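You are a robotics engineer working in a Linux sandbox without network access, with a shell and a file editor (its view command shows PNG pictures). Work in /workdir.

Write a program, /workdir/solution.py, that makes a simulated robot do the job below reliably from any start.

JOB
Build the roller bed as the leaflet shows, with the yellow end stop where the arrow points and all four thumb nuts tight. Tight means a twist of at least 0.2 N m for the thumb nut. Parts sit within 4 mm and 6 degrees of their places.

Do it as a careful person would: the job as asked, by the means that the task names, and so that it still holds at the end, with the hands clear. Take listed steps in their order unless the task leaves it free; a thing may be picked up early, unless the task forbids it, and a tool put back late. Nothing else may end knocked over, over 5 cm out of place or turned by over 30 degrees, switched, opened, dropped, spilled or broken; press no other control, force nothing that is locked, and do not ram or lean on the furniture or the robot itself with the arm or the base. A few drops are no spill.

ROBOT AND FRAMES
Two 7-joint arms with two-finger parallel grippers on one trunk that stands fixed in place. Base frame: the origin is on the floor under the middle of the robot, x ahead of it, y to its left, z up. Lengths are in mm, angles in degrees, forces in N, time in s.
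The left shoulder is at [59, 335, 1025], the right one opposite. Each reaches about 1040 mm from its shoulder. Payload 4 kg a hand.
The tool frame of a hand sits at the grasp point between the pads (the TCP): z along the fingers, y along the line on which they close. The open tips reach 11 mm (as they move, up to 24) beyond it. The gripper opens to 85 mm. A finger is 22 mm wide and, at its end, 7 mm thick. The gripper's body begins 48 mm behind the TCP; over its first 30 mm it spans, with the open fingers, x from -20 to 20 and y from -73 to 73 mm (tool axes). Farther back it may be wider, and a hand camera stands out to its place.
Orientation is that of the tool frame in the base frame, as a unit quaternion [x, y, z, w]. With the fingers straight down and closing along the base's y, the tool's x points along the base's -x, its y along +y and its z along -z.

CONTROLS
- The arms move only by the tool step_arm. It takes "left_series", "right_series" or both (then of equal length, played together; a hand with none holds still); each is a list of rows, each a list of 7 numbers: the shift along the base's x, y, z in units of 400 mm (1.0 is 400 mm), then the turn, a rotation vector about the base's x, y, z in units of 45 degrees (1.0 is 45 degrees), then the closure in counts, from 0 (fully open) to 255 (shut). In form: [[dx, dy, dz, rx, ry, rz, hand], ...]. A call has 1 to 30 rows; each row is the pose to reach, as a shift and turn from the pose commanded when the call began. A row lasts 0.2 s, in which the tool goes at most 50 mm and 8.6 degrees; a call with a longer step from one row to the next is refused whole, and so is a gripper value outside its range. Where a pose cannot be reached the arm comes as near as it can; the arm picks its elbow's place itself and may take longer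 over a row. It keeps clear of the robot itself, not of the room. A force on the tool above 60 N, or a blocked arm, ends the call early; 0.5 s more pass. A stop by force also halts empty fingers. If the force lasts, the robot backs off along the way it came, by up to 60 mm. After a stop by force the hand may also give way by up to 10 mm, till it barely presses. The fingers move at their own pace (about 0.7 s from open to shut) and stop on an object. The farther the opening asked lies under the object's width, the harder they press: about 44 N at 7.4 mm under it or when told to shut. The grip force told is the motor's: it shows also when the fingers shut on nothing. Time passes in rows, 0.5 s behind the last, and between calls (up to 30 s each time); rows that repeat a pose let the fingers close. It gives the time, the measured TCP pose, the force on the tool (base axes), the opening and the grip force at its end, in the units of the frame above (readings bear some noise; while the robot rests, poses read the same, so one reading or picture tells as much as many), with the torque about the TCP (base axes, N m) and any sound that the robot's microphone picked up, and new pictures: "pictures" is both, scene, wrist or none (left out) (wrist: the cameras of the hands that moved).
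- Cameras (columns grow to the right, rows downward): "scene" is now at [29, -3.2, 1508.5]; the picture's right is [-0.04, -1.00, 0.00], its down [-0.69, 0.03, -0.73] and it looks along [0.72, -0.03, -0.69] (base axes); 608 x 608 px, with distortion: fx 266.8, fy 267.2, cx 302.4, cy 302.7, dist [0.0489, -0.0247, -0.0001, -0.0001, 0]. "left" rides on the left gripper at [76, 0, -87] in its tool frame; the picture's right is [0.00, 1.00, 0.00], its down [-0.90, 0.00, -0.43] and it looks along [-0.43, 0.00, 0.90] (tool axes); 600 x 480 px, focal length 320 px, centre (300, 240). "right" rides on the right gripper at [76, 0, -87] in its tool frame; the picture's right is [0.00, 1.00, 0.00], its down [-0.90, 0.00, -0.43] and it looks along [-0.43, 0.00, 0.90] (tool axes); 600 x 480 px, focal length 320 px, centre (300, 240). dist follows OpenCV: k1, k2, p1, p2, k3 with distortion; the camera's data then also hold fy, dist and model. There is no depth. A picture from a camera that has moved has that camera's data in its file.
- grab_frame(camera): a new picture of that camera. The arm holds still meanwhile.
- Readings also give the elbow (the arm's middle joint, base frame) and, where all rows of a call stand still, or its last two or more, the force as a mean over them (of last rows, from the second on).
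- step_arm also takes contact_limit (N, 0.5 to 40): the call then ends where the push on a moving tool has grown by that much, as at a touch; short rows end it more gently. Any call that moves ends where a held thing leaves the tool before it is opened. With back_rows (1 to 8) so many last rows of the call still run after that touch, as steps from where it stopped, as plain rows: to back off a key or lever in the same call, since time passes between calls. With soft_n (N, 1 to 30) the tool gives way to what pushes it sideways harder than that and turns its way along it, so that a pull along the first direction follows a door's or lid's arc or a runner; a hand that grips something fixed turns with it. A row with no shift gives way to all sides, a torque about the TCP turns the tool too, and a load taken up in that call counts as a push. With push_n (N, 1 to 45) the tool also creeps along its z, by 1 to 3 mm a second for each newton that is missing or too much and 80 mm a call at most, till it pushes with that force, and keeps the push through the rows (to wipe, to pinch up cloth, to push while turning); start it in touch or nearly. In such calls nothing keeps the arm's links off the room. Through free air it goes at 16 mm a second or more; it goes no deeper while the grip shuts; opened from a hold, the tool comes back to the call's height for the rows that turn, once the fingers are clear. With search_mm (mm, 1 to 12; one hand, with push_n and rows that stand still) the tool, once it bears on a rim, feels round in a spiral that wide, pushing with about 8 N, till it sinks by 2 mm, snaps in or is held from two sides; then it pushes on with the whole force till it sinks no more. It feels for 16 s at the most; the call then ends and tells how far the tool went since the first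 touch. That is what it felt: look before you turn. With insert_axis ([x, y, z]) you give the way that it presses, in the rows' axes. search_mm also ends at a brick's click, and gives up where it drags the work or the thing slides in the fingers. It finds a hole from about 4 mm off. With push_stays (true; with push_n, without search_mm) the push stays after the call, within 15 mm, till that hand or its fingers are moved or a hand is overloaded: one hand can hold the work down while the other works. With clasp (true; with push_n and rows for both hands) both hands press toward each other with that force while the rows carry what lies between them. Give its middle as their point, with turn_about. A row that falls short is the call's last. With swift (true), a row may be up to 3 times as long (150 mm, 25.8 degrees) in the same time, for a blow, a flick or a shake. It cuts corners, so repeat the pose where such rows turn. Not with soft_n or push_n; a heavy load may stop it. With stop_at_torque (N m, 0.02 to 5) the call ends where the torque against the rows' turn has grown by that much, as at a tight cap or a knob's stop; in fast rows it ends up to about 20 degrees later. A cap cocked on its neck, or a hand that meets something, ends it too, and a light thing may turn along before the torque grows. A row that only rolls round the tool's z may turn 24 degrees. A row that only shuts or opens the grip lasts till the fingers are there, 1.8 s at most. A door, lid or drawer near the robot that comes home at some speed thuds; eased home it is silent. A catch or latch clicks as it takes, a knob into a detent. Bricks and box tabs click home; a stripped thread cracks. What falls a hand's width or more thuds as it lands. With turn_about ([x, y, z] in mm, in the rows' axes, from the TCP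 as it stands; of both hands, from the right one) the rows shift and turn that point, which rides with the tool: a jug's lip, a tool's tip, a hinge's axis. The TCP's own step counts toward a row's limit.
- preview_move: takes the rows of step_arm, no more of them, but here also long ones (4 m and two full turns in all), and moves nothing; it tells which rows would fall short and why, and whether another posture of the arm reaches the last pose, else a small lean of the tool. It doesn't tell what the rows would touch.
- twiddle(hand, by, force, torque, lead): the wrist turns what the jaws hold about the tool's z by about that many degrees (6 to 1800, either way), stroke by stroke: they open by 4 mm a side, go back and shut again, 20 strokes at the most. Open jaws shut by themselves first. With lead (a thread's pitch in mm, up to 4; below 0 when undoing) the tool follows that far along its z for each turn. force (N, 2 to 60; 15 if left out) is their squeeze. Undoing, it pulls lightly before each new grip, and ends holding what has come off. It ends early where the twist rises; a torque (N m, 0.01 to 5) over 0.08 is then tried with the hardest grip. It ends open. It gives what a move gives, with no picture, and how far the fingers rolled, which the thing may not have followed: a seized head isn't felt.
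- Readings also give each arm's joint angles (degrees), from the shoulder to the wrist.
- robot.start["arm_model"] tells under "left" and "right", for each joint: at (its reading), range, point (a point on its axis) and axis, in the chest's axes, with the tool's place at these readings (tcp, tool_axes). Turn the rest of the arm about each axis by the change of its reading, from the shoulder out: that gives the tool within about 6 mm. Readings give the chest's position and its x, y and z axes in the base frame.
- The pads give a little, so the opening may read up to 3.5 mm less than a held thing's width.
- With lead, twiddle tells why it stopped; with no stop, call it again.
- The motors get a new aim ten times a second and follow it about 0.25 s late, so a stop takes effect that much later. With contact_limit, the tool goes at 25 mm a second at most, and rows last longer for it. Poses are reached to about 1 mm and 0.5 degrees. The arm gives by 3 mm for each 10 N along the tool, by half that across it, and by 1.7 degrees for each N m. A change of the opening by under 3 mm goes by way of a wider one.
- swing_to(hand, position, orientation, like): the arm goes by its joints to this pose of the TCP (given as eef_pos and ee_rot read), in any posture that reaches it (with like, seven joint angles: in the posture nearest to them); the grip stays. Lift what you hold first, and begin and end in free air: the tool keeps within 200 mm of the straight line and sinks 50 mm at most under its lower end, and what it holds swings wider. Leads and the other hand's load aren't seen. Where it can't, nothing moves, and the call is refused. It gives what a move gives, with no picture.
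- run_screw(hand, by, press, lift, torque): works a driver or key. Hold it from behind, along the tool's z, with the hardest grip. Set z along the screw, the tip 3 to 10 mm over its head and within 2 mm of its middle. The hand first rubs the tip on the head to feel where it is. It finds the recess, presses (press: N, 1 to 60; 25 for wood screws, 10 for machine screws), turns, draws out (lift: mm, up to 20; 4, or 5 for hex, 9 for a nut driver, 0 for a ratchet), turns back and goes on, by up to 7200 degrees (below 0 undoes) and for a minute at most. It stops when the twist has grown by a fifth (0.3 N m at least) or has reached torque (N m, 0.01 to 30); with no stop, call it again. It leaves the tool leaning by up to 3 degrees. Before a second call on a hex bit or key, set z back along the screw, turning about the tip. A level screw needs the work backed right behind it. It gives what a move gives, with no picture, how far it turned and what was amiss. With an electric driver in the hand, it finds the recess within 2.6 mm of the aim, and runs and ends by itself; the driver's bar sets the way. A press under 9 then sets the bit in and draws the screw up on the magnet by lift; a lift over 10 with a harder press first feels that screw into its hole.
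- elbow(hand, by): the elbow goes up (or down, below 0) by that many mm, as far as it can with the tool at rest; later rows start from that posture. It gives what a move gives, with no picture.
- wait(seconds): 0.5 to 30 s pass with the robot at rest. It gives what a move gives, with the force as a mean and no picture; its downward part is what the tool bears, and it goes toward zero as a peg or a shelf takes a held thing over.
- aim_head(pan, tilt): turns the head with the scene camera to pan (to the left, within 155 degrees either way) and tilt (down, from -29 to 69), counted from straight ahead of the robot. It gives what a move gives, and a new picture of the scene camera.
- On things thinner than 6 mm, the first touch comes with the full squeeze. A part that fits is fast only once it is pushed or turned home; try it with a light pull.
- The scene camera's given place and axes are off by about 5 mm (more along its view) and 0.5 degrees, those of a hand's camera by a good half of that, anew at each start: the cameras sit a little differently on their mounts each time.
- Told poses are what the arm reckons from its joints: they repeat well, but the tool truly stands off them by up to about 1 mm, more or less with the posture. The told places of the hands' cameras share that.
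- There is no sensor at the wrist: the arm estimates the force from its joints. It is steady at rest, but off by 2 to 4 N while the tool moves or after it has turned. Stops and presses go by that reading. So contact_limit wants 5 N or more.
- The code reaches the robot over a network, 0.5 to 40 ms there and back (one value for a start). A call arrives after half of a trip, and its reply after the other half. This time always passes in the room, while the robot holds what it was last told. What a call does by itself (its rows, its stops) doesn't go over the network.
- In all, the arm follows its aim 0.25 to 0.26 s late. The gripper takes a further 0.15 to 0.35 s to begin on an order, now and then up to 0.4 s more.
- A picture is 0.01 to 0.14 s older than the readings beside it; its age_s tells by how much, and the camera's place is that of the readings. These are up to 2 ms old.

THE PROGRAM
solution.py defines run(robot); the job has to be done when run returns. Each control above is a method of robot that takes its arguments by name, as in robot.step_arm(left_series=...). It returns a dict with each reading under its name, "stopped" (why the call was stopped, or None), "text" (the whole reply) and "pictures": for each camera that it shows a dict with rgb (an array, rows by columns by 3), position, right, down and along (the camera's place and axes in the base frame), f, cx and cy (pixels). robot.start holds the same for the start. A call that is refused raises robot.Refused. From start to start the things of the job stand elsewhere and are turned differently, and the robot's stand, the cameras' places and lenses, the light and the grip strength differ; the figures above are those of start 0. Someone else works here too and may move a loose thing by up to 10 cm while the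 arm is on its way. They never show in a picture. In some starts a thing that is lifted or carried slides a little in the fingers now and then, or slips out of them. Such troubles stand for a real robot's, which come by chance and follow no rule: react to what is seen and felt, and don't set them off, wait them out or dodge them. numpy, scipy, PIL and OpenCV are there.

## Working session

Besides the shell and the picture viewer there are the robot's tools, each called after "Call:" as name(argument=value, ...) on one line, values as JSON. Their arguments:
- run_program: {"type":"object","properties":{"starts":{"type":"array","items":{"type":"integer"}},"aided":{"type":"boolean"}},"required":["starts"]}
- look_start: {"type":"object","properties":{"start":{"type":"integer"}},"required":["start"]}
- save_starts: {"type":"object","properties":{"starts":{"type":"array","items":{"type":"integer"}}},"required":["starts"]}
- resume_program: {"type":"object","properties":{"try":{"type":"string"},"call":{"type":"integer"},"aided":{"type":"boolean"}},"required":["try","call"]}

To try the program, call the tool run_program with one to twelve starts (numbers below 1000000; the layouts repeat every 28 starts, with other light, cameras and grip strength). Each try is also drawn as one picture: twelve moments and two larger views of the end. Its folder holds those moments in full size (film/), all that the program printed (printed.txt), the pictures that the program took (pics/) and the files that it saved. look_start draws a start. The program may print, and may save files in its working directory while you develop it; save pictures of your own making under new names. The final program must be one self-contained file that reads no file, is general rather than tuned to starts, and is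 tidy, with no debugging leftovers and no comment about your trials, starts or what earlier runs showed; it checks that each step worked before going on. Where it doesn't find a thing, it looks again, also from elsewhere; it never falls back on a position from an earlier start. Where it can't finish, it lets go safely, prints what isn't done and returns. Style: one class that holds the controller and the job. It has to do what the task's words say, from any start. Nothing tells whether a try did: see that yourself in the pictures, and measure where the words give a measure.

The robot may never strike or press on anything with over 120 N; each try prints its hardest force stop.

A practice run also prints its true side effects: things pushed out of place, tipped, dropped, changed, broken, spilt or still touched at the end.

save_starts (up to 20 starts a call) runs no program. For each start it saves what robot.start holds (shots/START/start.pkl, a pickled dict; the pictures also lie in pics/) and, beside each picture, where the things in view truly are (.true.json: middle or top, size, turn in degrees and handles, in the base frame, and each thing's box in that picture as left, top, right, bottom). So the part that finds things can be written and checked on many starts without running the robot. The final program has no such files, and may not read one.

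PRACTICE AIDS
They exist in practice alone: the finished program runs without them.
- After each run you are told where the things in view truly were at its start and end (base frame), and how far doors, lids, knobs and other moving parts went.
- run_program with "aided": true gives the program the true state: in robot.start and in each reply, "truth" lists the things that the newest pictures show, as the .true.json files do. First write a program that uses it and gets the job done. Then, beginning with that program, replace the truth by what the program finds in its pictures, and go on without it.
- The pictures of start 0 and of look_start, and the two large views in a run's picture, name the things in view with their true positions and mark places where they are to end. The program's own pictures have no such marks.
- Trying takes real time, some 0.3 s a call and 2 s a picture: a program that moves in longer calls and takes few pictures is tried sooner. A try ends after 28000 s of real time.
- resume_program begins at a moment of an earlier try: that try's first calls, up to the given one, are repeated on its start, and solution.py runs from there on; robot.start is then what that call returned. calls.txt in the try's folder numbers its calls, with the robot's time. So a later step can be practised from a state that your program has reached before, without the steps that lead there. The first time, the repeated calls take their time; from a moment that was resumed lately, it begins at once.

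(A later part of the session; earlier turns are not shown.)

Call:
run_program(starts=[109,110,111,112,113,114,115,116])

```text
start 109: the program ran to its end; ended at 1214 s after 647 calls; force stops 0; side effects: none; picture: runs/025_start109/film.png
truly, at the start (base frame, mm): roller bed base middle [693.0, -34.0, 769.0], turned -84.0 degrees; notched rail middle [675.0, 184.0, 754.0], turned 0.0 degrees; keeper strip middle [686.0, 231.0, 751.0], turned 2.0 degrees; notched rail middle [692.0, -241.0, 754.0], turned 3.0 degrees; keeper strip middle [700.0, -287.0, 751.0], turned 0.0 degrees; roller middle [557.0, 417.0, 759.0], turned -108.0 degrees; roller middle [614.0, 398.0, 759.0], turned -108.0 degrees; roller middle [671.0, 379.0, 759.0], turned -108.0 degrees; roller middle [568.0, -406.0, 759.0], turned -85.0 degrees; roller middle [628.0, -401.0, 759.0], turned -85.0 degrees; roller middle [687.0, -396.0, 759.0], turned -85.0 degrees; end stop middle [549.0, -19.0, 756.0], turned -92.0 degrees; thumb nut middle [752.0, 303.0, 749.0], turned 11.0 degrees; thumb nut middle [873.0, 352.0, 749.0], turned 28.0 degrees; thumb nut middle [839.0, -370.0, 749.0], turned -20.0 degrees; thumb nut middle [784.0, -424.0, 749.0], turned -9.0 degrees
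truly, at the end (base frame, mm): roller bed base middle [647.0, -31.0, 769.0], turned -86.0 degrees; notched rail middle [572.0, -36.0, 766.0], turned -86.0 degrees; keeper strip middle [571.0, -35.0, 791.0], turned -86.0 degrees; notched rail middle [722.0, -25.0, 766.0], turned 94.0 degrees; keeper strip middle [722.0, -25.0, 791.0], turned 94.0 degrees; roller middle [642.0, 41.0, 775.0], turned 4.0 degrees; roller middle [639.0, 89.0, 775.0], turned 4.0 degrees; roller middle [657.0, -150.0, 775.0], turned 4.0 degrees; roller middle [649.0, -54.0, 775.0], turned -176.0 degrees; roller middle [644.0, -7.0, 775.0], turned -176.0 degrees; roller middle [652.0, -102.0, 775.0], turned -176.0 degrees; end stop middle [657.0, -175.0, 800.0], turned 4.0 degrees; thumb nut middle [562.0, 109.0, 793.0], turned -32.0 degrees; thumb nut middle [711.0, 119.0, 793.0], turned -16.0 degrees; thumb nut middle [732.0, -170.0, 797.0], turned -35.0 degrees; thumb nut middle [582.0, -180.0, 797.0], turned -32.0 degrees
The roller bed is built and its four nuts are tight.

start 110: the program ran to its end; ended at 1172 s after 618 calls; force stops 0; side effects: none; picture: runs/025_start110/film.png
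truly, at the start (base frame, mm): roller bed base middle [708.0, -10.0, 769.0], turned -89.0 degrees; notched rail middle [684.0, 188.0, 754.0], turned 0.0 degrees; keeper strip middle [721.0, 245.0, 751.0], turned -1.0 degrees; notched rail middle [677.0, -217.0, 754.0], turned 0.0 degrees; keeper strip middle [685.0, -265.0, 751.0], turned 3.0 degrees; roller middle [571.0, 434.0, 759.0], turned -118.0 degrees; roller middle [624.0, 406.0, 759.0], turned -118.0 degrees; roller middle [677.0, 379.0, 759.0], turned -118.0 degrees; roller middle [547.0, -410.0, 759.0], turned -82.0 degrees; roller middle [607.0, -402.0, 759.0], turned -82.0 degrees; roller middle [666.0, -394.0, 759.0], turned -82.0 degrees; end stop middle [580.0, -10.0, 756.0], turned -87.0 degrees; thumb nut middle [818.0, 310.0, 749.0], turned 0.0 degrees; thumb nut middle [776.0, 361.0, 749.0], turned 2.0 degrees; thumb nut middle [769.0, -321.0, 749.0], turned -25.0 degrees; thumb nut middle [740.0, -439.0, 749.0], turned 1.0 degrees
truly, at the end (base frame, mm): roller bed base middle [646.0, -11.0, 769.0], turned -90.0 degrees; notched rail middle [571.0, -10.0, 766.0], turned -90.0 degrees; keeper strip middle [721.0, -13.0, 791.0], turned -90.0 degrees; notched rail middle [721.0, -12.0, 766.0], turned 90.0 degrees; keeper strip middle [571.0, -11.0, 791.0], turned 89.0 degrees; roller middle [646.0, 60.0, 775.0], turned -1.0 degrees; roller middle [646.0, 108.0, 775.0], turned -1.0 degrees; roller middle [644.0, -131.0, 775.0], turned -1.0 degrees; roller middle [645.0, -35.0, 775.0], turned 180.0 degrees; roller middle [646.0, 13.0, 775.0], turned 179.0 degrees; roller middle [645.0, -83.0, 775.0], turned 179.0 degrees; end stop middle [646.0, -157.0, 800.0], turned -1.0 degrees; thumb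 nut middle [722.0, 133.0, 793.0], turned -51.0 degrees; thumb nut middle [572.0, 134.0, 793.0], turned -27.0 degrees; thumb nut middle [720.0, -157.0, 797.0], turned -94.0 degrees; thumb nut middle [570.0, -156.0, 797.0], turned -42.0 degrees
Setback: the keeper slipped out of the fingers.
The roller bed is built and its four nuts are tight.

start 111: the program ran to its end; ended at 1139 s after 597 calls; force stops 0; side effects: none; picture: runs/025_start111/film.png
truly, at the start (base frame, mm): roller bed base middle [685.0, -15.0, 769.0], turned -94.0 degrees; notched rail middle [682.0, 188.0, 754.0], turned 0.0 degrees; keeper strip middle [708.0, 240.0, 751.0], turned -3.0 degrees; notched rail middle [678.0, -222.0, 754.0], turned -3.0 degrees; keeper strip middle [692.0, -291.0, 751.0], turned -4.0 degrees; roller middle [542.0, 359.0, 759.0], turned -92.0 degrees; roller middle [602.0, 357.0, 759.0], turned -92.0 degrees; roller middle [662.0, 355.0, 759.0], turned -92.0 degrees; roller middle [558.0, -434.0, 759.0], turned -110.0 degrees; roller middle [614.0, -454.0, 759.0], turned -110.0 degrees; roller middle [671.0, -475.0, 759.0], turned -110.0 degrees; end stop middle [552.0, 30.0, 756.0], turned -86.0 degrees; thumb nut middle [798.0, 307.0, 749.0], turned 24.0 degrees; thumb nut middle [757.0, 380.0, 749.0], turned 28.0 degrees; thumb nut middle [736.0, -350.0, 749.0], turned 24.0 degrees; thumb nut middle [799.0, -346.0, 749.0], turned -6.0 degrees
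truly, at the end (base frame, mm): roller bed base middle [648.0, -8.0, 769.0], turned -92.0 degrees; notched rail middle [573.0, -5.0, 766.0], turned -92.0 degrees; keeper strip middle [723.0, -12.0, 791.0], turned -92.0 degrees; notched rail middle [723.0, -10.0, 766.0], turned 88.0 degrees; keeper strip middle [573.0, -5.0, 791.0], turned 88.0 degrees; roller middle [648.0, 16.0, 775.0], turned -2.0 degrees; roller middle [650.0, 64.0, 775.0], turned -2.0 degrees; roller middle [652.0, 112.0, 775.0], turned -2.0 degrees; roller middle [647.0, -31.0, 775.0], turned 178.0 degrees; roller middle [645.0, -79.0, 775.0], turned 178.0 degrees; roller middle [644.0, -127.0, 775.0], turned 178.0 degrees; end stop middle [643.0, -152.0, 800.0], turned -2.0 degrees; thumb nut middle [728.0, 134.0, 793.0], turned -32.0 degrees; thumb nut middle [578.0, 140.0, 793.0], turned -26.0 degrees; thumb nut middle [567.0, -150.0, 797.0], turned -36.0 degrees; thumb nut middle [717.0, -156.0, 797.0], turned -65.0 degrees
Setback: the nut isn't where it was.
The roller bed is built and its four nuts are tight.

start 112: the program ran to its end; ended at 1176 s after 597 calls; force stops 0; side effects: none; picture: runs/025_start112/film.png
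truly, at the start (base frame, mm): roller bed base middle [684.0, -26.0, 769.0], turned -91.0 degrees; notched rail middle [688.0, 181.0, 754.0], turned -2.0 degrees; keeper strip middle [682.0, 251.0, 751.0], turned -1.0 degrees; notched rail middle [701.0, -227.0, 754.0], turned -3.0 degrees; keeper strip middle [773.0, -280.0, 751.0], turned 1.0 degrees; roller middle [547.0, 381.0, 759.0], turned -91.0 degrees; roller middle [607.0, 381.0, 759.0], turned -91.0 degrees; roller middle [667.0, 380.0, 759.0], turned -91.0 degrees; roller middle [568.0, -440.0, 759.0], turned -74.0 degrees; roller middle [626.0, -423.0, 759.0], turned -74.0 degrees; roller middle [683.0, -407.0, 759.0], turned -74.0 degrees; end stop middle [546.0, 15.0, 756.0], turned -96.0 degrees; thumb nut middle [821.0, 299.0, 749.0], turned 4.0 degrees; thumb nut middle [750.0, 376.0, 749.0], turned 15.0 degrees; thumb nut middle [826.0, -367.0, 749.0], turned -19.0 degrees; thumb nut middle [769.0, -368.0, 749.0], turned 12.0 degrees
truly, at the end (base frame, mm): roller bed base middle [646.0, -18.0, 769.0], turned -92.0 degrees; notched rail middle [571.0, -15.0, 766.0], turned -92.0 degrees; keeper strip middle [571.0, -15.0, 791.0], turned -92.0 degrees; notched rail middle [721.0, -19.0, 766.0], turned 88.0 degrees; keeper strip middle [720.0, -19.0, 791.0], turned 88.0 degrees; roller middle [645.0, 7.0, 775.0], turned -1.0 degrees; roller middle [648.0, 55.0, 775.0], turned -2.0 degrees; roller middle [650.0, 102.0, 775.0], turned -2.0 degrees; roller middle [646.0, -41.0, 775.0], turned 178.0 degrees; roller middle [644.0, -89.0, 775.0], turned 178.0 degrees; roller middle [642.0, -137.0, 775.0], turned 178.0 degrees; end stop middle [641.0, -162.0, 800.0], turned -1.0 degrees; thumb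 nut middle [725.0, 125.0, 793.0], turned -12.0 degrees; thumb nut middle [575.0, 129.0, 793.0], turned -32.0 degrees; thumb nut middle [717.0, -165.0, 797.0], turned -60.0 degrees; thumb nut middle [567.0, -161.0, 797.0], turned -19.0 degrees
Setback: the rail isn't where it was.
The roller bed is built and its four nuts are tight.

start 113: the program ran to its end; ended at 1332 s after 972 calls; force stops 0; side effects: bed base on the floor; bed rail on the floor; bed keeper on the floor; bed keeper on the floor; bed roller on the floor; bed roller on the floor; picture: runs/025_start113/film.png
truly, at the start (base frame, mm): roller bed base middle [705.0, -26.0, 769.0], turned -93.0 degrees; notched rail middle [673.0, 178.0, 754.0], turned 1.0 degrees; keeper strip middle [722.0, 242.0, 751.0], turned 1.0 degrees; notched rail middle [708.0, -244.0, 754.0], turned 2.0 degrees; keeper strip middle [686.0, -292.0, 751.0], turned -2.0 degrees; roller middle [559.0, 405.0, 759.0], turned -90.0 degrees; roller middle [619.0, 404.0, 759.0], turned -90.0 degrees; roller middle [679.0, 404.0, 759.0], turned -90.0 degrees; roller middle [561.0, -470.0, 759.0], turned -65.0 degrees; roller middle [615.0, -445.0, 759.0], turned -65.0 degrees; roller middle [670.0, -419.0, 759.0], turned -65.0 degrees; end stop middle [554.0, -48.0, 756.0], turned -88.0 degrees; thumb nut middle [660.0, 294.0, 749.0], turned 10.0 degrees; thumb nut middle [744.0, 290.0, 749.0], turned 0.0 degrees; thumb nut middle [782.0, -355.0, 749.0], turned 5.0 degrees; thumb nut middle [881.0, -376.0, 749.0], turned -27.0 degrees
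truly, at the end (base frame, mm): roller bed base middle [354.0, 39.0, 51.0], turned -14.0 degrees; keeper strip middle [360.0, -102.0, 6.0], turned -31.0 degrees; notched rail middle [335.0, -35.0, 55.0], turned 165.0 degrees; roller middle [341.0, -6.0, 14.0], turned -76.0 degrees; roller middle [417.0, -62.0, 14.0], turned 119.0 degrees; roller middle [502.0, -19.0, 14.0], turned 24.0 degrees; roller middle [767.0, 215.0, 14.0], turned -21.0 degrees; end stop middle [603.0, -55.0, 6.0], turned -78.0 degrees; thumb nut middle [611.0, 307.0, 749.0], turned -2.0 degrees; thumb nut middle [636.0, -303.0, 749.0], turned 20.0 degrees; roller rest middle [614.0, -445.0, 745.0], turned -65.0 degrees; roller rest middle [619.0, 404.0, 745.0], turned -90.0 degrees
Setback: the base isn't where it was.
Setback: the base isn't where it was.
Setback: the base isn't where it was.
Setback: the base isn't where it was.
Setback: the base isn't where it was.
Setback: the base isn't where it was.
Not done: 4 x nut

start 114: the program ran to its end; ended at 1151 s after 595 calls; force stops 0; side effects: none; picture: runs/025_start114/film.png
truly, at the start (base frame, mm): roller bed base middle [697.0, -41.0, 769.0], turned -89.0 degrees; notched rail middle [683.0, 170.0, 754.0], turned 1.0 degrees; keeper strip middle [685.0, 216.0, 751.0], turned 0.0 degrees; notched rail middle [720.0, -244.0, 754.0], turned -2.0 degrees; keeper strip middle [711.0, -294.0, 751.0], turned 0.0 degrees; roller middle [554.0, 375.0, 759.0], turned -84.0 degrees; roller middle [614.0, 381.0, 759.0], turned -84.0 degrees; roller middle [673.0, 388.0, 759.0], turned -84.0 degrees; roller middle [562.0, -437.0, 759.0], turned -107.0 degrees; roller middle [620.0, -455.0, 759.0], turned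 -107.0 degrees; roller middle [677.0, -472.0, 759.0], turned -107.0 degrees; end stop middle [572.0, -84.0, 756.0], turned -95.0 degrees; thumb nut middle [790.0, 292.0, 749.0], turned -36.0 degrees; thumb nut middle [758.0, 347.0, 749.0], turned 27.0 degrees; thumb nut middle [884.0, -345.0, 749.0], turned -9.0 degrees; thumb nut middle [769.0, -374.0, 749.0], turned -32.0 degrees
truly, at the end (base frame, mm): roller bed base middle [642.0, -33.0, 769.0], turned -90.0 degrees; notched rail middle [567.0, -32.0, 766.0], turned -90.0 degrees; keeper strip middle [716.0, -33.0, 791.0], turned -90.0 degrees; notched rail middle [716.0, -34.0, 766.0], turned 90.0 degrees; keeper strip middle [567.0, -34.0, 791.0], turned 90.0 degrees; roller middle [641.0, -10.0, 775.0], turned 0.0 degrees; roller middle [641.0, 38.0, 775.0], turned 0.0 degrees; roller middle [642.0, 87.0, 775.0], turned 0.0 degrees; roller middle [641.0, -57.0, 775.0], turned 180.0 degrees; roller middle [641.0, -105.0, 775.0], turned 180.0 degrees; roller middle [641.0, -153.0, 775.0], turned 180.0 degrees; end stop middle [641.0, -178.0, 800.0], turned 0.0 degrees; thumb nut middle [718.0, 111.0, 793.0], turned -53.0 degrees; thumb nut middle [568.0, 112.0, 793.0], turned 4.0 degrees; thumb nut middle [716.0, -179.0, 797.0], turned -23.0 degrees; thumb nut middle [566.0, -178.0, 797.0], turned -62.0 degrees
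Setback: the stop isn't where it was.
The roller bed is built and its four nuts are tight.

start 115: the program ran to its end; ended at 1153 s after 603 calls; force stops 0; side effects: none; picture: runs/025_start115/film.png
truly, at the start (base frame, mm): roller bed base middle [690.0, -32.0, 769.0], turned -94.0 degrees; notched rail middle [777.0, 189.0, 754.0], turned -3.0 degrees; keeper strip middle [778.0, 239.0, 751.0], turned -2.0 degrees; notched rail middle [689.0, -235.0, 754.0], turned 0.0 degrees; keeper strip middle [703.0, -284.0, 751.0], turned 1.0 degrees; roller middle [556.0, 401.0, 759.0], turned -102.0 degrees; roller middle [614.0, 388.0, 759.0], turned -102.0 degrees; roller middle [673.0, 375.0, 759.0], turned -102.0 degrees; roller middle [555.0, -462.0, 759.0], turned -78.0 degrees; roller middle [614.0, -449.0, 759.0], turned -78.0 degrees; roller middle [672.0, -436.0, 759.0], turned -78.0 degrees; end stop middle [540.0, -41.0, 756.0], turned -103.0 degrees; thumb nut middle [779.0, 293.0, 749.0], turned 22.0 degrees; thumb nut middle [866.0, 291.0, 749.0], turned 14.0 degrees; thumb nut middle [834.0, -364.0, 749.0], turned -8.0 degrees; thumb nut middle [756.0, -356.0, 749.0], turned 4.0 degrees
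truly, at the end (base frame, mm): roller bed base middle [627.0, -19.0, 769.0], turned -89.0 degrees; notched rail middle [553.0, -20.0, 766.0], turned -89.0 degrees; keeper strip middle [702.0, -17.0, 791.0], turned -88.0 degrees; notched rail middle [703.0, -17.0, 766.0], turned 91.0 degrees; keeper strip middle [553.0, -20.0, 791.0], turned 91.0 degrees; roller middle [627.0, 6.0, 775.0], turned 1.0 degrees; roller middle [626.0, 53.0, 775.0], turned 1.0 degrees; roller middle [625.0, 101.0, 775.0], turned 1.0 degrees; roller middle [629.0, -42.0, 775.0], turned -179.0 degrees; roller middle [628.0, -90.0, 775.0], turned -179.0 degrees; roller middle [630.0, -138.0, 775.0], turned -179.0 degrees; end stop middle [631.0, -163.0, 800.0], turned 1.0 degrees; thumb nut middle [549.0, 124.0, 793.0], turned -7.0 degrees; thumb nut middle [699.0, 128.0, 793.0], turned -7.0 degrees; thumb nut middle [705.0, -162.0, 797.0], turned -51.0 degrees; thumb nut middle [555.0, -166.0, 797.0], turned -25.0 degrees
Setback: the left hand was stopped: stopped in row 2 (left hand): the arm was blocked (hand on something outside); the commanded pose is now the measured one.
The roller bed is built and its four nuts are tight.

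start 116: the program ran to its end; ended at 1226 s after 644 calls; force stops 0; side effects: none; picture: runs/025_start116/film.png
truly, at the start (base frame, mm): roller bed base middle [716.0, -19.0, 769.0], turned -89.0 degrees; notched rail middle [722.0, 181.0, 754.0], turned 3.0 degrees; keeper strip middle [754.0, 239.0, 751.0], turned -4.0 degrees; notched rail middle [717.0, -228.0, 754.0], turned 1.0 degrees; keeper strip middle [692.0, -293.0, 751.0], turned 2.0 degrees; roller middle [573.0, 387.0, 759.0], turned -73.0 degrees; roller middle [630.0, 405.0, 759.0], turned -73.0 degrees; roller middle [687.0, 423.0, 759.0], turned -73.0 degrees; roller middle [565.0, -436.0, 759.0], turned -104.0 degrees; roller middle [624.0, -450.0, 759.0], turned -104.0 degrees; roller middle [682.0, -464.0, 759.0], turned -104.0 degrees; end stop middle [553.0, 45.0, 756.0], turned -89.0 degrees; thumb nut middle [762.0, 299.0, 749.0], turned -15.0 degrees; thumb nut middle [832.0, 310.0, 749.0], turned 28.0 degrees; thumb nut middle [848.0, -352.0, 749.0], turned 16.0 degrees; thumb nut middle [753.0, -418.0, 749.0], turned 5.0 degrees
truly, at the end (base frame, mm): roller bed base middle [645.0, -13.0, 769.0], turned -91.0 degrees; notched rail middle [570.0, -11.0, 766.0], turned -91.0 degrees; keeper strip middle [721.0, -15.0, 791.0], turned -91.0 degrees; notched rail middle [720.0, -15.0, 766.0], turned 89.0 degrees; keeper strip middle [570.0, -11.0, 791.0], turned 88.0 degrees; roller middle [646.0, 10.0, 775.0], turned -1.0 degrees; roller middle [647.0, 58.0, 775.0], turned -1.0 degrees; roller middle [648.0, 107.0, 775.0], turned -1.0 degrees; roller middle [645.0, -37.0, 775.0], turned 179.0 degrees; roller middle [644.0, -85.0, 775.0], turned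 179.0 degrees; roller middle [643.0, -133.0, 775.0], turned 179.0 degrees; end stop middle [643.0, -159.0, 800.0], turned -1.0 degrees; thumb nut middle [573.0, 133.0, 793.0], turned -32.0 degrees; thumb nut middle [723.0, 130.0, 793.0], turned -1.0 degrees; thumb nut middle [717.0, -160.0, 797.0], turned -11.0 degrees; thumb nut middle [567.0, -157.0, 797.0], turned -102.0 degrees
Setback: the keeper isn't where it was.
Setback: the nut slipped out of the fingers.
The roller bed is built and its four nuts are tight.
```

```bash
cd /workdir; for d in runs/025_*; do echo == $d; grep -h -E "SETBACK|examine|real|twists|STOP|SOUND|Traceback" $d/log.txt | sed -E 's/ J\[[^]]*\]//g; s/  */ /g; s/\[ /[/g; s/twists \[.*( [^ ]+ [^ ]+ [^ ]+ [^ ]+\])/tw\1/; s/ e\[.* (STOP|SOUND)/ \1/' | cut -c1-150 | head -30; done
```

```text
== runs/025_start109
370 t578 tw -0.1 -0.3 0. 0.03] -0.08 22.4 LOOSE
391 t621 tw 0.26 0.12 0.37 0.13] 0.03 23.1 TIGHT
461 t790 tw 0.49 0.36 0.25 0.32] -0.12 22.2 TIGHT
522 t953 tw 0.25 0.42 0.36 0.31] 0.01 23.0 TIGHT
604 t1147 tw -0.37 0.2 0.19 0.07] 0.25 22.7 LOOSE
635 t1200 tw -0.19 -0.23 0.2 0.42] -0.11 22.8 TIGHT
real 2175
== runs/025_start110
267 t376 SETBACK the keeper slipped out of the fingers
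290 t421 examine keeper [724. 247.] 0.93 [725.3 247.3 740.4 -0.7 0. 0.7]
403 t647 tw 0.51 0.35 0.08 0.12] 0.07 42.9 TIGHT
471 t813 tw 0.42 0.36 0.42 0.59] -0.07 42.4 TIGHT
542 t984 tw 0.46 0.52 0.38 0.34] 0.05 42.9 TIGHT
606 t1160 tw 0.3 0.42 0.56 0.59] -0.03 42.5 TIGHT
real 1995
== runs/025_start111
304 t426 SETBACK the nut isn't where it was
327 t462 examine nut [673. -378.] 0.96 [671.4 -377.5 741.1 0. 0.8 0.3]
380 t601 twists [-0.03 -0.02 0.11 -0.05 0.14 0.44 0.52 0.5 ] -0.16 43.1 TIGHT
452 t789 tw 0.47 0.43 0.44 0.12] -0.14 42.4 TIGHT
519 t960 tw 0.3 0.26 0.6 0.56] -0.15 43.0 TIGHT
585 t1126 tw 0.22 0.36 0.6 0.34] 0.04 42.8 TIGHT
real 2015
== runs/025_start112
16 t44 SETBACK the rail isn't where it was
39 t96 examine rail [627. 175.] 0.92 [627.4 175.1 740.1 -1.3 -0.1 359.3]
389 t657 tw 0.13 0.5 0.17 0.19] 0.0 25.0 TIGHT
455 t813 tw 0.29 0.26 0.18 0.15] 0.03 24.4 TIGHT
520 t988 tw 0.32 0.44 0.52 0.49] -0.08 24.7 TIGHT
585 t1162 twists [0.08 0.03 -0.14 0.03 0.09 0.1 -0.15 0.04 0.23 0.2 0.28 0.3 ] -0.05 24.5 TIGHT
real 2042
== runs/025_start113
372 t586 tw -0.02 0.11 -0.02 0.07] -0.08 22.1 LOOSE
378 t595 SETBACK the base isn't where it was
401 t633 examine nut [527. 385.] 0.3 [529.5 420.6 747. -1. 86.9 0.3]
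409 t641 examine nut [685. 414.] 0.26 [690.8 422.7 749.5 -1.4 82.3 1.1]
418 t650 examine nut [484. -213.] 0.15 [482.3 -180. 761.4 151.9 -2.5 1.7]
430 t670 examine nut [956. 99.] 0.46 [926.7 104. 789.3 -50.2 -7.1 187.2]
438 t678 examine nut [916. 89.] 0.6 [919.1 79.5 784.6 -136.9 82.7 179.7]
446 t685 examine nut [949. -5.] 0.4 [942. -9.3 807.5 124.2 6.5 186.9]
458 t702 examine nut [607. 416.] 0.22 [624.7 420.3 748.5 -0.4 80. 0.5]
466 t710 examine nut [676. 415.] 0.24 [691.2 423. 748.4 -1.8 79.5 1.5]
475 t720 examine nut [669. -402.] 0.21 [700. -422.4 756.9 16.7 76.6 174.6]
487 t739 SETBACK the base isn't where it was
519 t783 examine nut [545. 373.] 0.31 [547.1 385.3 751.5 -4.7 88.3 175.9]
528 t792 examine nut [481. -211.] 0.2 [489.8 -175.2 751.3 -125.6 88.5 359. ]
537 t803 examine nut [850. 176.] 0
549 t819 examine nut [941. 101.] 0.46 [926.2 87.8 803.2 -93.1 -3.3 175.8]
557 t826 examine nut [948. -6.] 0.35 [957.9 2.2 788.8 -114.9 0. 185.1]
565 t833 examine nut [902. 91.] 0.63 [937.6 108.8 783.6 -125.8 88.1 359.8]
577 t849 examine nut [658. 419.] 0.25 [673.7 419.5 745.3 0.1 60.8 0.5]
585 t856 examine nut [611. 319.] 0
594 t864 examine nut [669. -402.] 0.2 [669.7 -398.8 747.9 20.3 83.6 0.4]
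605 t880 SETBACK the base isn't where it was
637 t926 examine nut [529. 382.] 0.29 [529.3 420.3 747.3 -0.7 86.7 0.4]
645 t933 examine nut [605. 416.] 0.21 [609.9 393.9 753. 0.1 65.7 0.5]
653 t940 examine nut [528. 417.] 0.3 [547. 422.4 753.7 5.5 86.5 185.2]
665 t957 examine nut [953. 87.] 0.42 [932. 93. 788.4 -136.4 -5.9 176. ]
673 t964 examine nut [927. 112.] 0.45 [936.9 99.7 776.1 -174.6 46.2 5. ]
681 t971 examine nut [946. 0.] 0.54 [952.4 -1.1 803.2 -10.6 83.6 181. ]
693 t988 examine nut [660. -409.] 0.21 [654.4 -407.1 745.6 18.9 66.1 354.3]
702 t996 examine nut [612. 414.] 0.24 [607.5 420.5 749.1 177.9 88.3 183. ]
== runs/025_start114
41 t78 SETBACK the stop isn't where it was
64 t112 examine stop [567. -22.] 0.95 [567.2 -20.9 740.2 -94.3 -0.1 360. ]
386 t624 tw 0.15 0.24 0.33 0.34] -0.09 20.7 TIGHT
450 t787 tw 0.13 0.27 0.25 0.11] -0.01 21.2 TIGHT
513 t952 tw 0.14 0.34 0.2 0.15] -0.03 20.5 TIGHT
583 t1138 tw 0.32 0.45 0.35 0.24] -0.08 20.6 TIGHT
real 2038
== runs/025_start115
320 t464 move | r [561.6 -166.8 828.4 -1.7 -10.3] STOP stopped in row 3 (right hand): it sank and bears again, or is held from two sides; the commande
364 t589 tw 0.26 0.32 0.08 0.08] -0.16 24.8 TIGHT
429 t744 tw 0.34 0.34 -0.02 0.16] 0.04 25.0 TIGHT
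493 t910 tw 0.3 0.45 0.37 0.29] 0.05 24.3 TIGHT
545 t1058 move | l [720.7 117.7 816.9 -135. 0. ] STOP stopped in row 10 (left hand): the held thing left the tool; the commanded pose is now the measu
548 t1062 move | l [725. 115.4 866.1 -28.7 -1.3] STOP stopped in row 2 (left hand): the arm was blocked (hand on something outside); the commanded pos
548 t1062 SETBACK the left hand was stopped: stopped in row 2 (left hand): the arm was blocked (hand on something outside); the commanded pose is now 
571 t1098 examine nut [698. 128.] 0.95 [698.8 127.4 784.7 101.2 -0.2 360. ]
591 t1141 tw -0.07 0.46 0.35 0.04] 0.04 24.3 TIGHT
real 1989
== runs/025_start116
264 t367 SETBACK the keeper isn't where it was
287 t411 examine keeper [686. 257.] 0.94 [686.1 257.3 740.1 175.5 -0. 359.6]
343 t490 move | r [749.7 -416.8 867.5 -14.7 -10. ] STOP stopped in row 4 (right hand): the held thing left the tool; the commanded pose is now the mea
343 t490 SETBACK the nut slipped out of the fingers
366 t526 examine nut [747. -402.] 0.9 [749.2 -403.4 745. 61.7 50.6 357.5]
438 t705 tw 0.44 0.46 0.45 0.43] -0.16 23.9 TIGHT
502 t857 twists [0.04 -0.01 -0.04 0.03 -0.01 0.08 0.3 0.39 0.38 0.34 0.3 ] 0.02 23.8 TIGHT
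526 t900 move | r [710.7 -159.1 828.3 -1.2 -22.1] STOP stopped in row 3 (right hand): it sank and bears again, or is held from two sides; the commande
567 t1032 tw 0.26 0.3 0.4 0.34] 0.0 23.7 TIGHT
632 t1212 tw 0.28 0.34 0.33 0.34] -0.17 23.7 TIGHT
real 2079
```

```bash
cd /workdir && ls && wc -l src/*.py && cat mk.sh && cat lg && ls runs | tail -20
```

```text
dv.py
lay.py
lg
lib0.py
meas.py
mk.sh
mont.py
pics
runs
shots
show.py
solution.py
src
src_v1
src_v2
src_v3
start0
t1.py
t10.py
t11.py
t12.py
t13.py
t14.py
t15.py
t16.py
t17.py
t18.py
t19.py
t2.py
t20.py
t3.py
t4.py
t5.py
t6.py
t7.py
t8.py
t9.py
tw.py
vis.py
  328 src/a_models.py
  328 src/b_vision.py
  693 src/c_job.py
   56 src/dev.py
    2 src/script.py
   31 src/script_drop.py
   31 src/script_job.py
 1469 total
cd /workdir; cat src/a_models.py src/b_vision.py src/c_job.py src/dev.py src/script.py > solution.py; python3 -c "import ast;ast.parse(open('solution.py').read())"
#!/bin/bash
# lg run from to [pattern]
awk -v a=$2 -v b=$3 '$1+0>=a && $1+0<=b && $2 ~ /^t/' runs/$1/log.txt | grep -v -e search -e notches | grep -E "${4:-.}" | sed -E 's/ J\[[^]]*\]//g; s/ T\[[^]]*\]//g; s/  */ /g; s/\[ /[/g; s/stopped in row/row/; s/; the commanded pose is now the measured one//' | cut -c1-${W:-170}
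022_start1
022_start2
022_start3
022_start4
023_start101
023_start102
023_start103
023_start104
024_start105
024_start106
024_start107
024_start108
025_start109
025_start110
025_start111
025_start112
025_start113
025_start114
025_start115
025_start116
```

```bash
cd /workdir && cat src/a_models.py
```

```text
"""Builds the roller bed: rails, rollers, keeper strips, end stop and thumb nuts, in the leaflet's order.

Parts are found and measured by fitting their edges to the pictures of the hand cameras.
Poses are 4 x 4 matrices, lengths in mm, angles in degrees. A part's frame lies in the middle
of its underside (a roller's on its axis), with x along its length and z up.
"""
from contextlib import suppress
from itertools import product
from types import SimpleNamespace

import cv2
import numpy as np
from numpy.linalg import inv, norm
from scipy.linalg import block_diag
from scipy.spatial.transform import Rotation

HANDS = {"left": 1, "right": -1}
SIGNS = (1, -1)
TABLE = 740.0                         # height of the work table
PLATE, RAIL, STRIP = 12.0, 28.0, 4.0  # heights of the base plate, a rail, and the strip of a keeper or stop
STUD_X, STUD_Y = 145.0, 75.0
STUDS = np.array([(x, s * STUD_Y, top) for x, top in ((STUD_X, 57), (-STUD_X, 53)) for s in SIGNS])  # their tips
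PITCH = 1.0                           # of the thread, which reaches from a stud's tip down to the rail's top
NUT_RUN = 6.0                         # how far a nut runs down from where it rests on the stud's tip
NOTCHES = (np.arange(6) - 2.5) * 48.0
ROLLER_RADIUS = 14.0
NUT = 26.0                            # across its knob
AXLE_HEIGHT = 34.0                    # of a roller that lies in its notches


# ---------------------------------------------------------------- poses

def pose(x=0.0, y=0.0, z=0.0, yaw=0.0, pitch=0.0, roll=0.0):
    matrix = np.eye(4)
    matrix[:3, :3] = Rotation.from_euler("ZYX", [yaw, pitch, roll], degrees=True).as_matrix()
    matrix[:3, 3] = x, y, z
    return matrix


def tool_pose(x, y, z, yaw=0.0, lean=0.0):
    """Fingers down, the camera on the side that yaw points to, the fingers leaning toward that side."""
    return pose(x, y, z, yaw, -lean, 180)


def figures(tool):
    """The arguments of pose() for a tool that points downward."""
    yaw, pitch, roll = Rotation.from_matrix(tool[:3, :3]).as_euler("ZYX", degrees=True)
    return np.array([*tool[:3, 3], yaw, pitch, roll % 360])


def raised(matrix, height):
    return pose(z=height) @ matrix


def nudge(step):
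    """The pose of a shift and a rotation vector."""
    matrix = pose(*step[:3])
    matrix[:3, :3] = Rotation.from_rotvec(step[3:], degrees=True).as_matrix()
    return matrix


def offset(start, end):
    """Shift and rotation vector from one pose to another, in the axes of the first."""
    change = inv(start) @ end
    return np.r_[change[:3, 3], Rotation.from_matrix(change[:3, :3]).as_rotvec(degrees=True)]


def carry(matrix, points):
    return points @ matrix[:3, :3].T + matrix[:3, 3]


def heading(matrix):
    return np.degrees(np.arctan2(matrix[1, 0], matrix[0, 0]))


def level(matrix):
    """The pose that lies flat on the table under this one."""
    return pose(*matrix[:2, 3], TABLE, heading(matrix))


def cheapest(options, surcharge):
    """Of pairs of cost and option, the cheapest once its surcharge is added; the option is None if all are hopeless."""
    best = HOPELESS, None
    for cost, option in sorted(options, key=lambda pair: pair[0]):
        if cost < best[0]:
            best = min(best, (cost + surcharge(option), option), key=lambda pair: pair[0])
    return best


# ---------------------------------------------------------------- shapes
# An edge sample is a row of point, direction and radius. With a radius it stands for the
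# outline of a cylinder round that point. A solid is convex, given as 14 bounding planes.

def line(start, end, count, radius=0.0):
    start, along = np.array(start, float), np.subtract(end, start)
    share = 0.05 + 0.9 * (np.arange(count) + 0.5) / count
    return np.c_[start + share[:, None] * along, np.tile([*along / norm(along), radius], (count, 1))]


def path(corners, z, spacing):
    return np.vstack([line([*a, z], [*b, z], max(2, round(norm(np.subtract(b, a)) / spacing)))
                      for a, b in zip(corners, corners[1:])])


def rectangle(half_x, half_y, z, long_count, short_count, x=0.0):
    return np.vstack([side for s in SIGNS for side in (
        line([x - half_x, s * half_y, z], [x + half_x, s * half_y, z], long_count),
        line([x + s * half_x, -half_y, z], [x + s * half_x, half_y, z], short_count))])


def ring(centre, radius, count, axis=2):
    turn = np.arange(count) * 2 * np.pi / count
    u, v = np.delete(np.eye(3), axis, 0)
    cos, sin = np.cos(turn)[:, None], np.sin(turn)[:, None]
    return np.c_[centre + radius * (cos * u + sin * v), cos * v - sin * u, np.zeros(count)]


def rod(start, end, radius, count):
    return np.vstack([line(start, end, count, s * radius) for s in SIGNS])


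def block(corner, opposite):
    low, high = np.minimum(corner, opposite), np.maximum(corner, opposite)
    return np.resize(np.r_[np.c_[np.eye(3), -high], np.c_[-np.eye(3), low]], (14, 4))


def drum(start, end, radius):
    along = np.subtract(end, start) / norm(np.subtract(end, start))
    sides = ring(np.zeros(3), 1.0, 12, np.argmax(abs(along)))[:, :3]
    return np.r_[np.c_[sides, -sides @ start - 0.96 * radius], [[*along, -along @ end], [*-along, along @ start]]]


def shape(edges, solids, colour=None, paint=()):
    """A part's model; skin is points on its surface, and at the paint points it shows the colour."""
    edges = np.vstack(edges)
    eyes = 1e5 * np.array([[1, 1, 0], [1, -1, 0], [1, 1, 1], [1, 1, -1], [0, 0.01, 1]])
    skin = np.unique(np.vstack([outline(edges, eye) for eye in eyes]).round(1), axis=0)
    return SimpleNamespace(edges=edges, solids=np.array(solids), skin=skin, colour=colour,
                           paint=np.reshape(paint, (-1, 3)).astype(float))


def base_shape():
    arrow = [(-20, -6), (40, -6), (40, -18), (75, 0), (40, 18), (40, 6), (-20, 6), (-20, -6)]
    print_height = PLATE + 0.65
    edges = [rectangle(164.8, 89.7, PLATE - 0.15, 40, 24), path(arrow, print_height, 5),
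             rectangle(10, 30, print_height, 4, 10, x=135)]
    edges += [rod([x, y, PLATE], [x, y, top - 1], 3, 7) for x, y, top in STUDS]
    studs = [drum([x, y, PLATE], [x, y, top - 1], 3) for x, y, top in STUDS]
    return shape(edges, [block([-164.8, -89.7, 0], [164.8, 89.7, PLATE - 0.15])] + studs)


def rail_shape():
    """The notches are open toward +y."""
    edges = [rectangle(157, 10, 0, 24, 4), line([-157, -10, RAIL], [157, -10, RAIL], 36)]
    solids = [block([-157, -10, 0], [157, 10, RAIL - 9]), block([-157, -10, 0], [157, -4, RAIL])]
    for start, end in zip([-164, *NOTCHES], [*NOTCHES, 164]):
        edges += [line([start + 7, 10, RAIL], [end - 7, 10, RAIL], 5)]
        solids += [block([start + 7, -4, 0], [end - 7, 10, RAIL])]
    for s in SIGNS:
        edges += [ring([s * STUD_X, 0, RAIL], 3.5, 10), line([s * 157, -10, RAIL], [s * 157, 10, RAIL], 6)]
        edges += [line([x + s * half, -4, z], [x + s * half, 8, z], 2)
                  for x in NOTCHES for half, z in ((7, RAIL), (4.5, RAIL - 2.5))]
        edges += [line([x + s * 4.5, 10, RAIL - 9], [x + s * 4.5, 10, RAIL - 2.5], 2) for x in NOTCHES]
        edges += [ring([s * STUD_X, 0, 0], 3.5, 10)] + [line([s * 157, y, 0], [s * 157, y, RAIL], 4) for y in (-10, 10)]
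    edges += [line([x - 4.5, y, z], [x + 4.5, y, z], count) for x in NOTCHES for y, z, count in ((-4, RAIL, 5), (10, RAIL - 9, 2))]
    return shape(edges, solids)


def strip_shape(length, width, hole, fin, height, colour=None):
    """A flat strip with a hole at each end and a fin along its middle; sizes are from the middle."""
    edges = [rectangle(length, width, STRIP, round(length / 4), 6), rectangle(length, width, 0, round(length / 8), 3),
             rectangle(fin, 2, height, round(fin / 5), 2)]
    edges += [ring([s * hole, 0, z], 3.5, 12) for s in SIGNS for z in (0, STRIP)]
    edges += [line([s * fin, y, STRIP], [s * fin, y, height], 4) for s in SIGNS for y in (-2, 2)]
    solids = [block([-length, -width, 0], [length, width, STRIP]), block([-fin, -2, STRIP], [fin, 2, height])]
    return shape(edges, solids, colour, [(x, s * 6, STRIP) for x in np.linspace(-hole, hole, 7) for s in SIGNS])


def roller_shape():
    edges = [rod([-58, 0, 0], [58, 0, 0], ROLLER_RADIUS, 14)]
    for s in SIGNS:
        edges += [ring([s * 59.9, 0, 0], 12.85, 20, 0), ring([s * 63.8, 0, 0], 12.4, 20, 0),
                  ring([s * 77, 0, 0], 2.85, 6, 0), rod([s * 66, 0, 0], [s * 77, 0, 0], 2.85, 4)]
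    solids = [drum([-x, 0, 0], [x, 0, 0], radius) for x, radius in ((59, ROLLER_RADIUS), (63.8, 12.4), (77, 2.85))]
    return shape(edges, solids, "blue", [(s * 62, y, np.sqrt(156 - y * y)) for s in SIGNS for y in (-8, 0, 8)])


def nut_shape():
    edges = [ring([0, 0, 18], 13.2, 24), ring([0, 0, 7], 13.2, 24), ring([0, 0, 18], 3.1, 10),
             rod([0, 0, 8], [0, 0, 17], 13.2, 3), ring([0, 0, 0], 7, 16), ring([0, 0, 0], 3.1, 10),
             rod([0, 0, 0], [0, 0, 6], 7, 2)]
    solids = [drum([0, 0, 7], [0, 0, 18], 13.2), drum([0, 0, 0], [0, 0, 7], 7)]
    return shape(edges, solids, "red", ring([0, 0, 18], 9, 8)[:, :3])


def fingertip(opening):
    """How far the fingers reach beyond the TCP."""
    return 24.2 - 13.0 * ((opening - 8.0) / 77.0) ** 2


def gripper_solids(opening):
    gap, tip = opening / 2, fingertip(opening)
    solids = [block([-13, -45, -80], [13, 45, -48]), block([-38, -45, -160], [38, 45, -72])]
    for s in SIGNS:
        solids += [block([-11, s * gap, tip - 20], [11, s * (gap + 7.5), tip]),
                   block([-11, s * gap, tip - 40], [11, s * (gap + 14), tip - 18]),
                   block([-20, s * min(gap, 22), -60], [20, s * (gap + 30), tip - 38]),
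                   block([-20, s * 20, -110], [20, s * (55 + gap / 2.3), -40])]
    return np.array(solids)


def outline(edges, eye):
    """The points of edge samples, those of cylinders as the eye sees them."""
    points, along, radius = edges[:, :3], edges[:, 3:6], edges[:, 6:]
    toward = np.cross(along, np.cross(eye - points, along))
    distance = norm(toward, axis=1, keepdims=True) + 1e-6
    sine = np.minimum(abs(radius) / distance, 1)
    return points + (abs(radius) * sine * toward + radius * np.sqrt(1 - sine ** 2) * np.cross(along, toward)) / distance


def hidden(points, eye, solids):
    """Which points a solid hides from the eye."""
    depth = solids[..., :3] @ points.T + solids[..., 3:] + 0.2
    change = solids[..., :3] @ (eye - points).T + 1e-9
    crossing = -depth / change
    enter = np.where(change < 0, crossing, 0).max(1)
    leave = np.where(change > 0, crossing, 1).min(1)
    return (np.maximum(enter, 0) < np.minimum(leave, 1)).any(0)


def distances(points, solids):
    """About how far each point lies outside the nearest solid."""
    return (solids[..., :3] @ points.T + solids[..., 3:]).max(1).min(0)


# ---------------------------------------------------------------- the kit

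def grasps_on(width, floors, shifts=(0,), leans=(0, 10, 20, 30), sways=(0, 3, -3, 6, -6), frame=pose()):
    """Grasps from above on a part that lies with the z of this frame upward, the best first.

    floors: how low the fingertips go; shifts: where along the part; leans: of the fingers;
    sways: how far off centre they may come down in a tight spot."""
    bite, grasps = 8.0, []
    for yaw, (i, shift), (j, lean), (k, floor) in product((0, 180), *map(enumerate, (shifts, leans, floors))):
        height = floor + bite * np.cos(np.radians(lean)) + 11 * abs(np.sin(np.radians(lean)))
        tool = frame @ pose(yaw=yaw) @ tool_pose(shift, 0, height, lean=lean) @ pose(z=bite - fingertip(width))
        grasps.append(SimpleNamespace(pose=tool, width=width, sways=sways, dislike=8 * i + 3 * j + 8 * k))
    return grasps


def posture(grasps, turns=(0,), ground=pose(), frame=None):
    """A way for a part to lie. ground: the table's frame in the part's; turns: yaws that leave it lying
    the same; frame: the one whose z points to the hand that grasps it."""
    return SimpleNamespace(grasps=grasps, turns=[pose(yaw=yaw) for yaw in turns], resting=inv(ground),
                           frame=ground if frame is None else frame)


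def rail_postures():
    sides = [(RAIL, pose(0, -s * 10, RAIL / 2, roll=-s * 90)) for s in SIGNS] + [(20, pose(z=RAIL, roll=180))]
    return [posture(grasps_on(20, (7, 15), (0, -48, 48), (15, 20, 25, 10, 5, 0, 30)))] + [
        posture(grasps_on(width, (4, 10), (-48, 0, 48), (10, 0, 20, 30, 40), frame=side), ground=side) for width, side in sides]


def strip_postures(grasps, width, height, shift):
    """A keeper or stop stands on its strip, or has fallen on its side and is pinched by the strip's upper edge."""
    roll, edge = -90 - np.degrees(np.arctan2(width - 2, height - STRIP)), pose(z=STRIP / 2, roll=-90)
    return [posture(grasps, (0, 180)), posture(grasps_on(STRIP, (3,), (-shift, shift), frame=edge),
                                               ground=pose(0, -width, STRIP, roll=roll), frame=edge)]


def nut_postures():
    """A nut stands on its collar, leans, lies on its rim or is upside down; a fallen one is pinched from any side."""
    pinches = [SimpleNamespace(pose=pose(z=11, pitch=pitch) @ tool_pose(0, 0, fingertip(NUT) - 4.5, yaw), width=NUT,
                               sways=(0, 3, -3), dislike=0) for pitch in range(5, 360, 10) for yaw in (0, 180)]
    round_turns = range(0, 360, 30)
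    return [posture(grasps_on(NUT, (8,), leans=(0, 10, 20, 25, 30, 35)), round_turns),
            posture(pinches, ground=pose(10, 0, 3.4, pitch=-48)), posture(pinches, ground=pose(13, 0, 12.5, pitch=-90)),
            posture(pinches, round_turns, pose(z=18, pitch=180))]


def kind(model, slots, postures, rest=0.0, hover=0.0, proof=0.5):
    """slots: where such parts belong on the base; postures: upright first; rest: the height at which one is laid out;
    hover: how far over its slot it is lined up; proof: how well a picture must agree with its pose."""
    return SimpleNamespace(**locals())


KINDS = {  # in the leaflet's order
    "base": kind(base_shape(), [pose()], [posture([])]),
    "rail": kind(rail_shape(), [pose(0, -STUD_Y, PLATE), pose(0, STUD_Y, PLATE, 180)], rail_postures(), hover=50),
    "roller": kind(roller_shape(), [pose(x, 0, AXLE_HEIGHT, 90) for x in NOTCHES],
                   [posture(grasps_on(28, (-7, -4, -1.5), (0, 15, -15), sways=(0, 4, -4, 8, -8, 12, -12)), (0, 180),
                            pose(z=-ROLLER_RADIUS))], rest=4.8, hover=22, proof=0.35),
    "keeper": kind(strip_shape(157, 10, STUD_X, 118, 22), [pose(0, s * STUD_Y, PLATE + RAIL) for s in SIGNS],
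                   strip_postures(grasps_on(4, (6,), (25, 40, 10, -20), (20, 25, 15, 30, 10, 0)), 10, 22, 35), hover=22),
    "stop": kind(strip_shape(85, 9, STUD_Y, 45, 32, "yellow"), [pose(STUD_X, 0, PLATE + RAIL + STRIP, 90)],
                 strip_postures(grasps_on(4, (12,), (0, 20, -20)), 9, 32, 45), hover=18),
    "nut": kind(nut_shape(), [pose(x, y, top - 3) for x, y, top in STUDS], nut_postures(), hover=9),
}
ROLLER_REST = np.array([block([-35, -35, -20], [35, 35, -5])])  # the piece of its rest under a roller that is laid out
TABLE_EDGES = np.array([block([0, -999, 0], [490, 999, 999])] + [block([0, s * 585, 0], [999, s * 999, 999]) for s in SIGNS])
NOWHERE = np.array([block([0, 0, 0], [1, 1, 1])])
CAMERA_BODY = np.array([block([30, -25, -130], [100, 25, -70])])  # in the tool's frame
SHOULDER = np.array([60.0, 330.0, 1025.0])       # the left one
UPPER_ARM, FOREARM, WRIST = 420.8, 314.4, 309.5  # lengths; the last is from the wrist to the TCP
EASY_REACH, FULL_REACH = 695.0, 728.0            # from the shoulder to the wrist

LOOK = 130.0                                     # a part is looked at from so far over its grasp
LANE = 650.0                                     # parts are carried at least so far ahead, clear of the table's edge
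MEETING = (680.0, 0.0, TABLE + 170)              # where one hand passes a bar to the other
LOOKOUTS = ((530, 270, 370), (680, 150, 290), (600, 420, 290))  # ahead, aside and over the table
WORKSPACE = (480, 960, 580)                      # lost parts are looked for from, up to so far ahead, and so far aside
HOPELESS = 1000.0                                # the cost of what is out of the question
PATIENCE = 6                                     # setbacks in a row before the job is given up
STROKE = 270                                     # the turn that a nut gets with one grip, from between the fins
TIGHT, FIRM = 0.2, 0.5                           # N m: the least twist of a nut, and the one aimed at

# How far each figure of a pose (shift, turn) may be off when it is fitted to a picture.
LYING = np.array([30, 30, 0.4, 0.05, 0.05, 15])
STEADY = np.array([1, 1, 0.4, 0.05, 0.05, 0.2])
FALLEN = np.array([30, 30, 20, 15, 15, 15])
SEATED = np.array([3, 3, 3, 0.3, 2, 1])
HELD = np.array([8, 1.5, 3, 0.3, 4, 1])
MOUNT = np.array([2.5, 2.5, 4, 0.4, 0.4, 0.4])
TOLD = np.array([0.4, 0.4, 0.4, 0.06, 0.06, 0.06])

# How a part may have slid between the pads (along them, toward the tips, and tilted), the least first.
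SLIDES = [pose(x, 0, z + 14, pitch=tilt) @ pose(z=-14) for x, z, tilt in sorted(
    product((0, 6, -6, 14, -14), (0, 5, -4), (0, 3, -3, 8, -8, 15, -15)), key=norm)]
```

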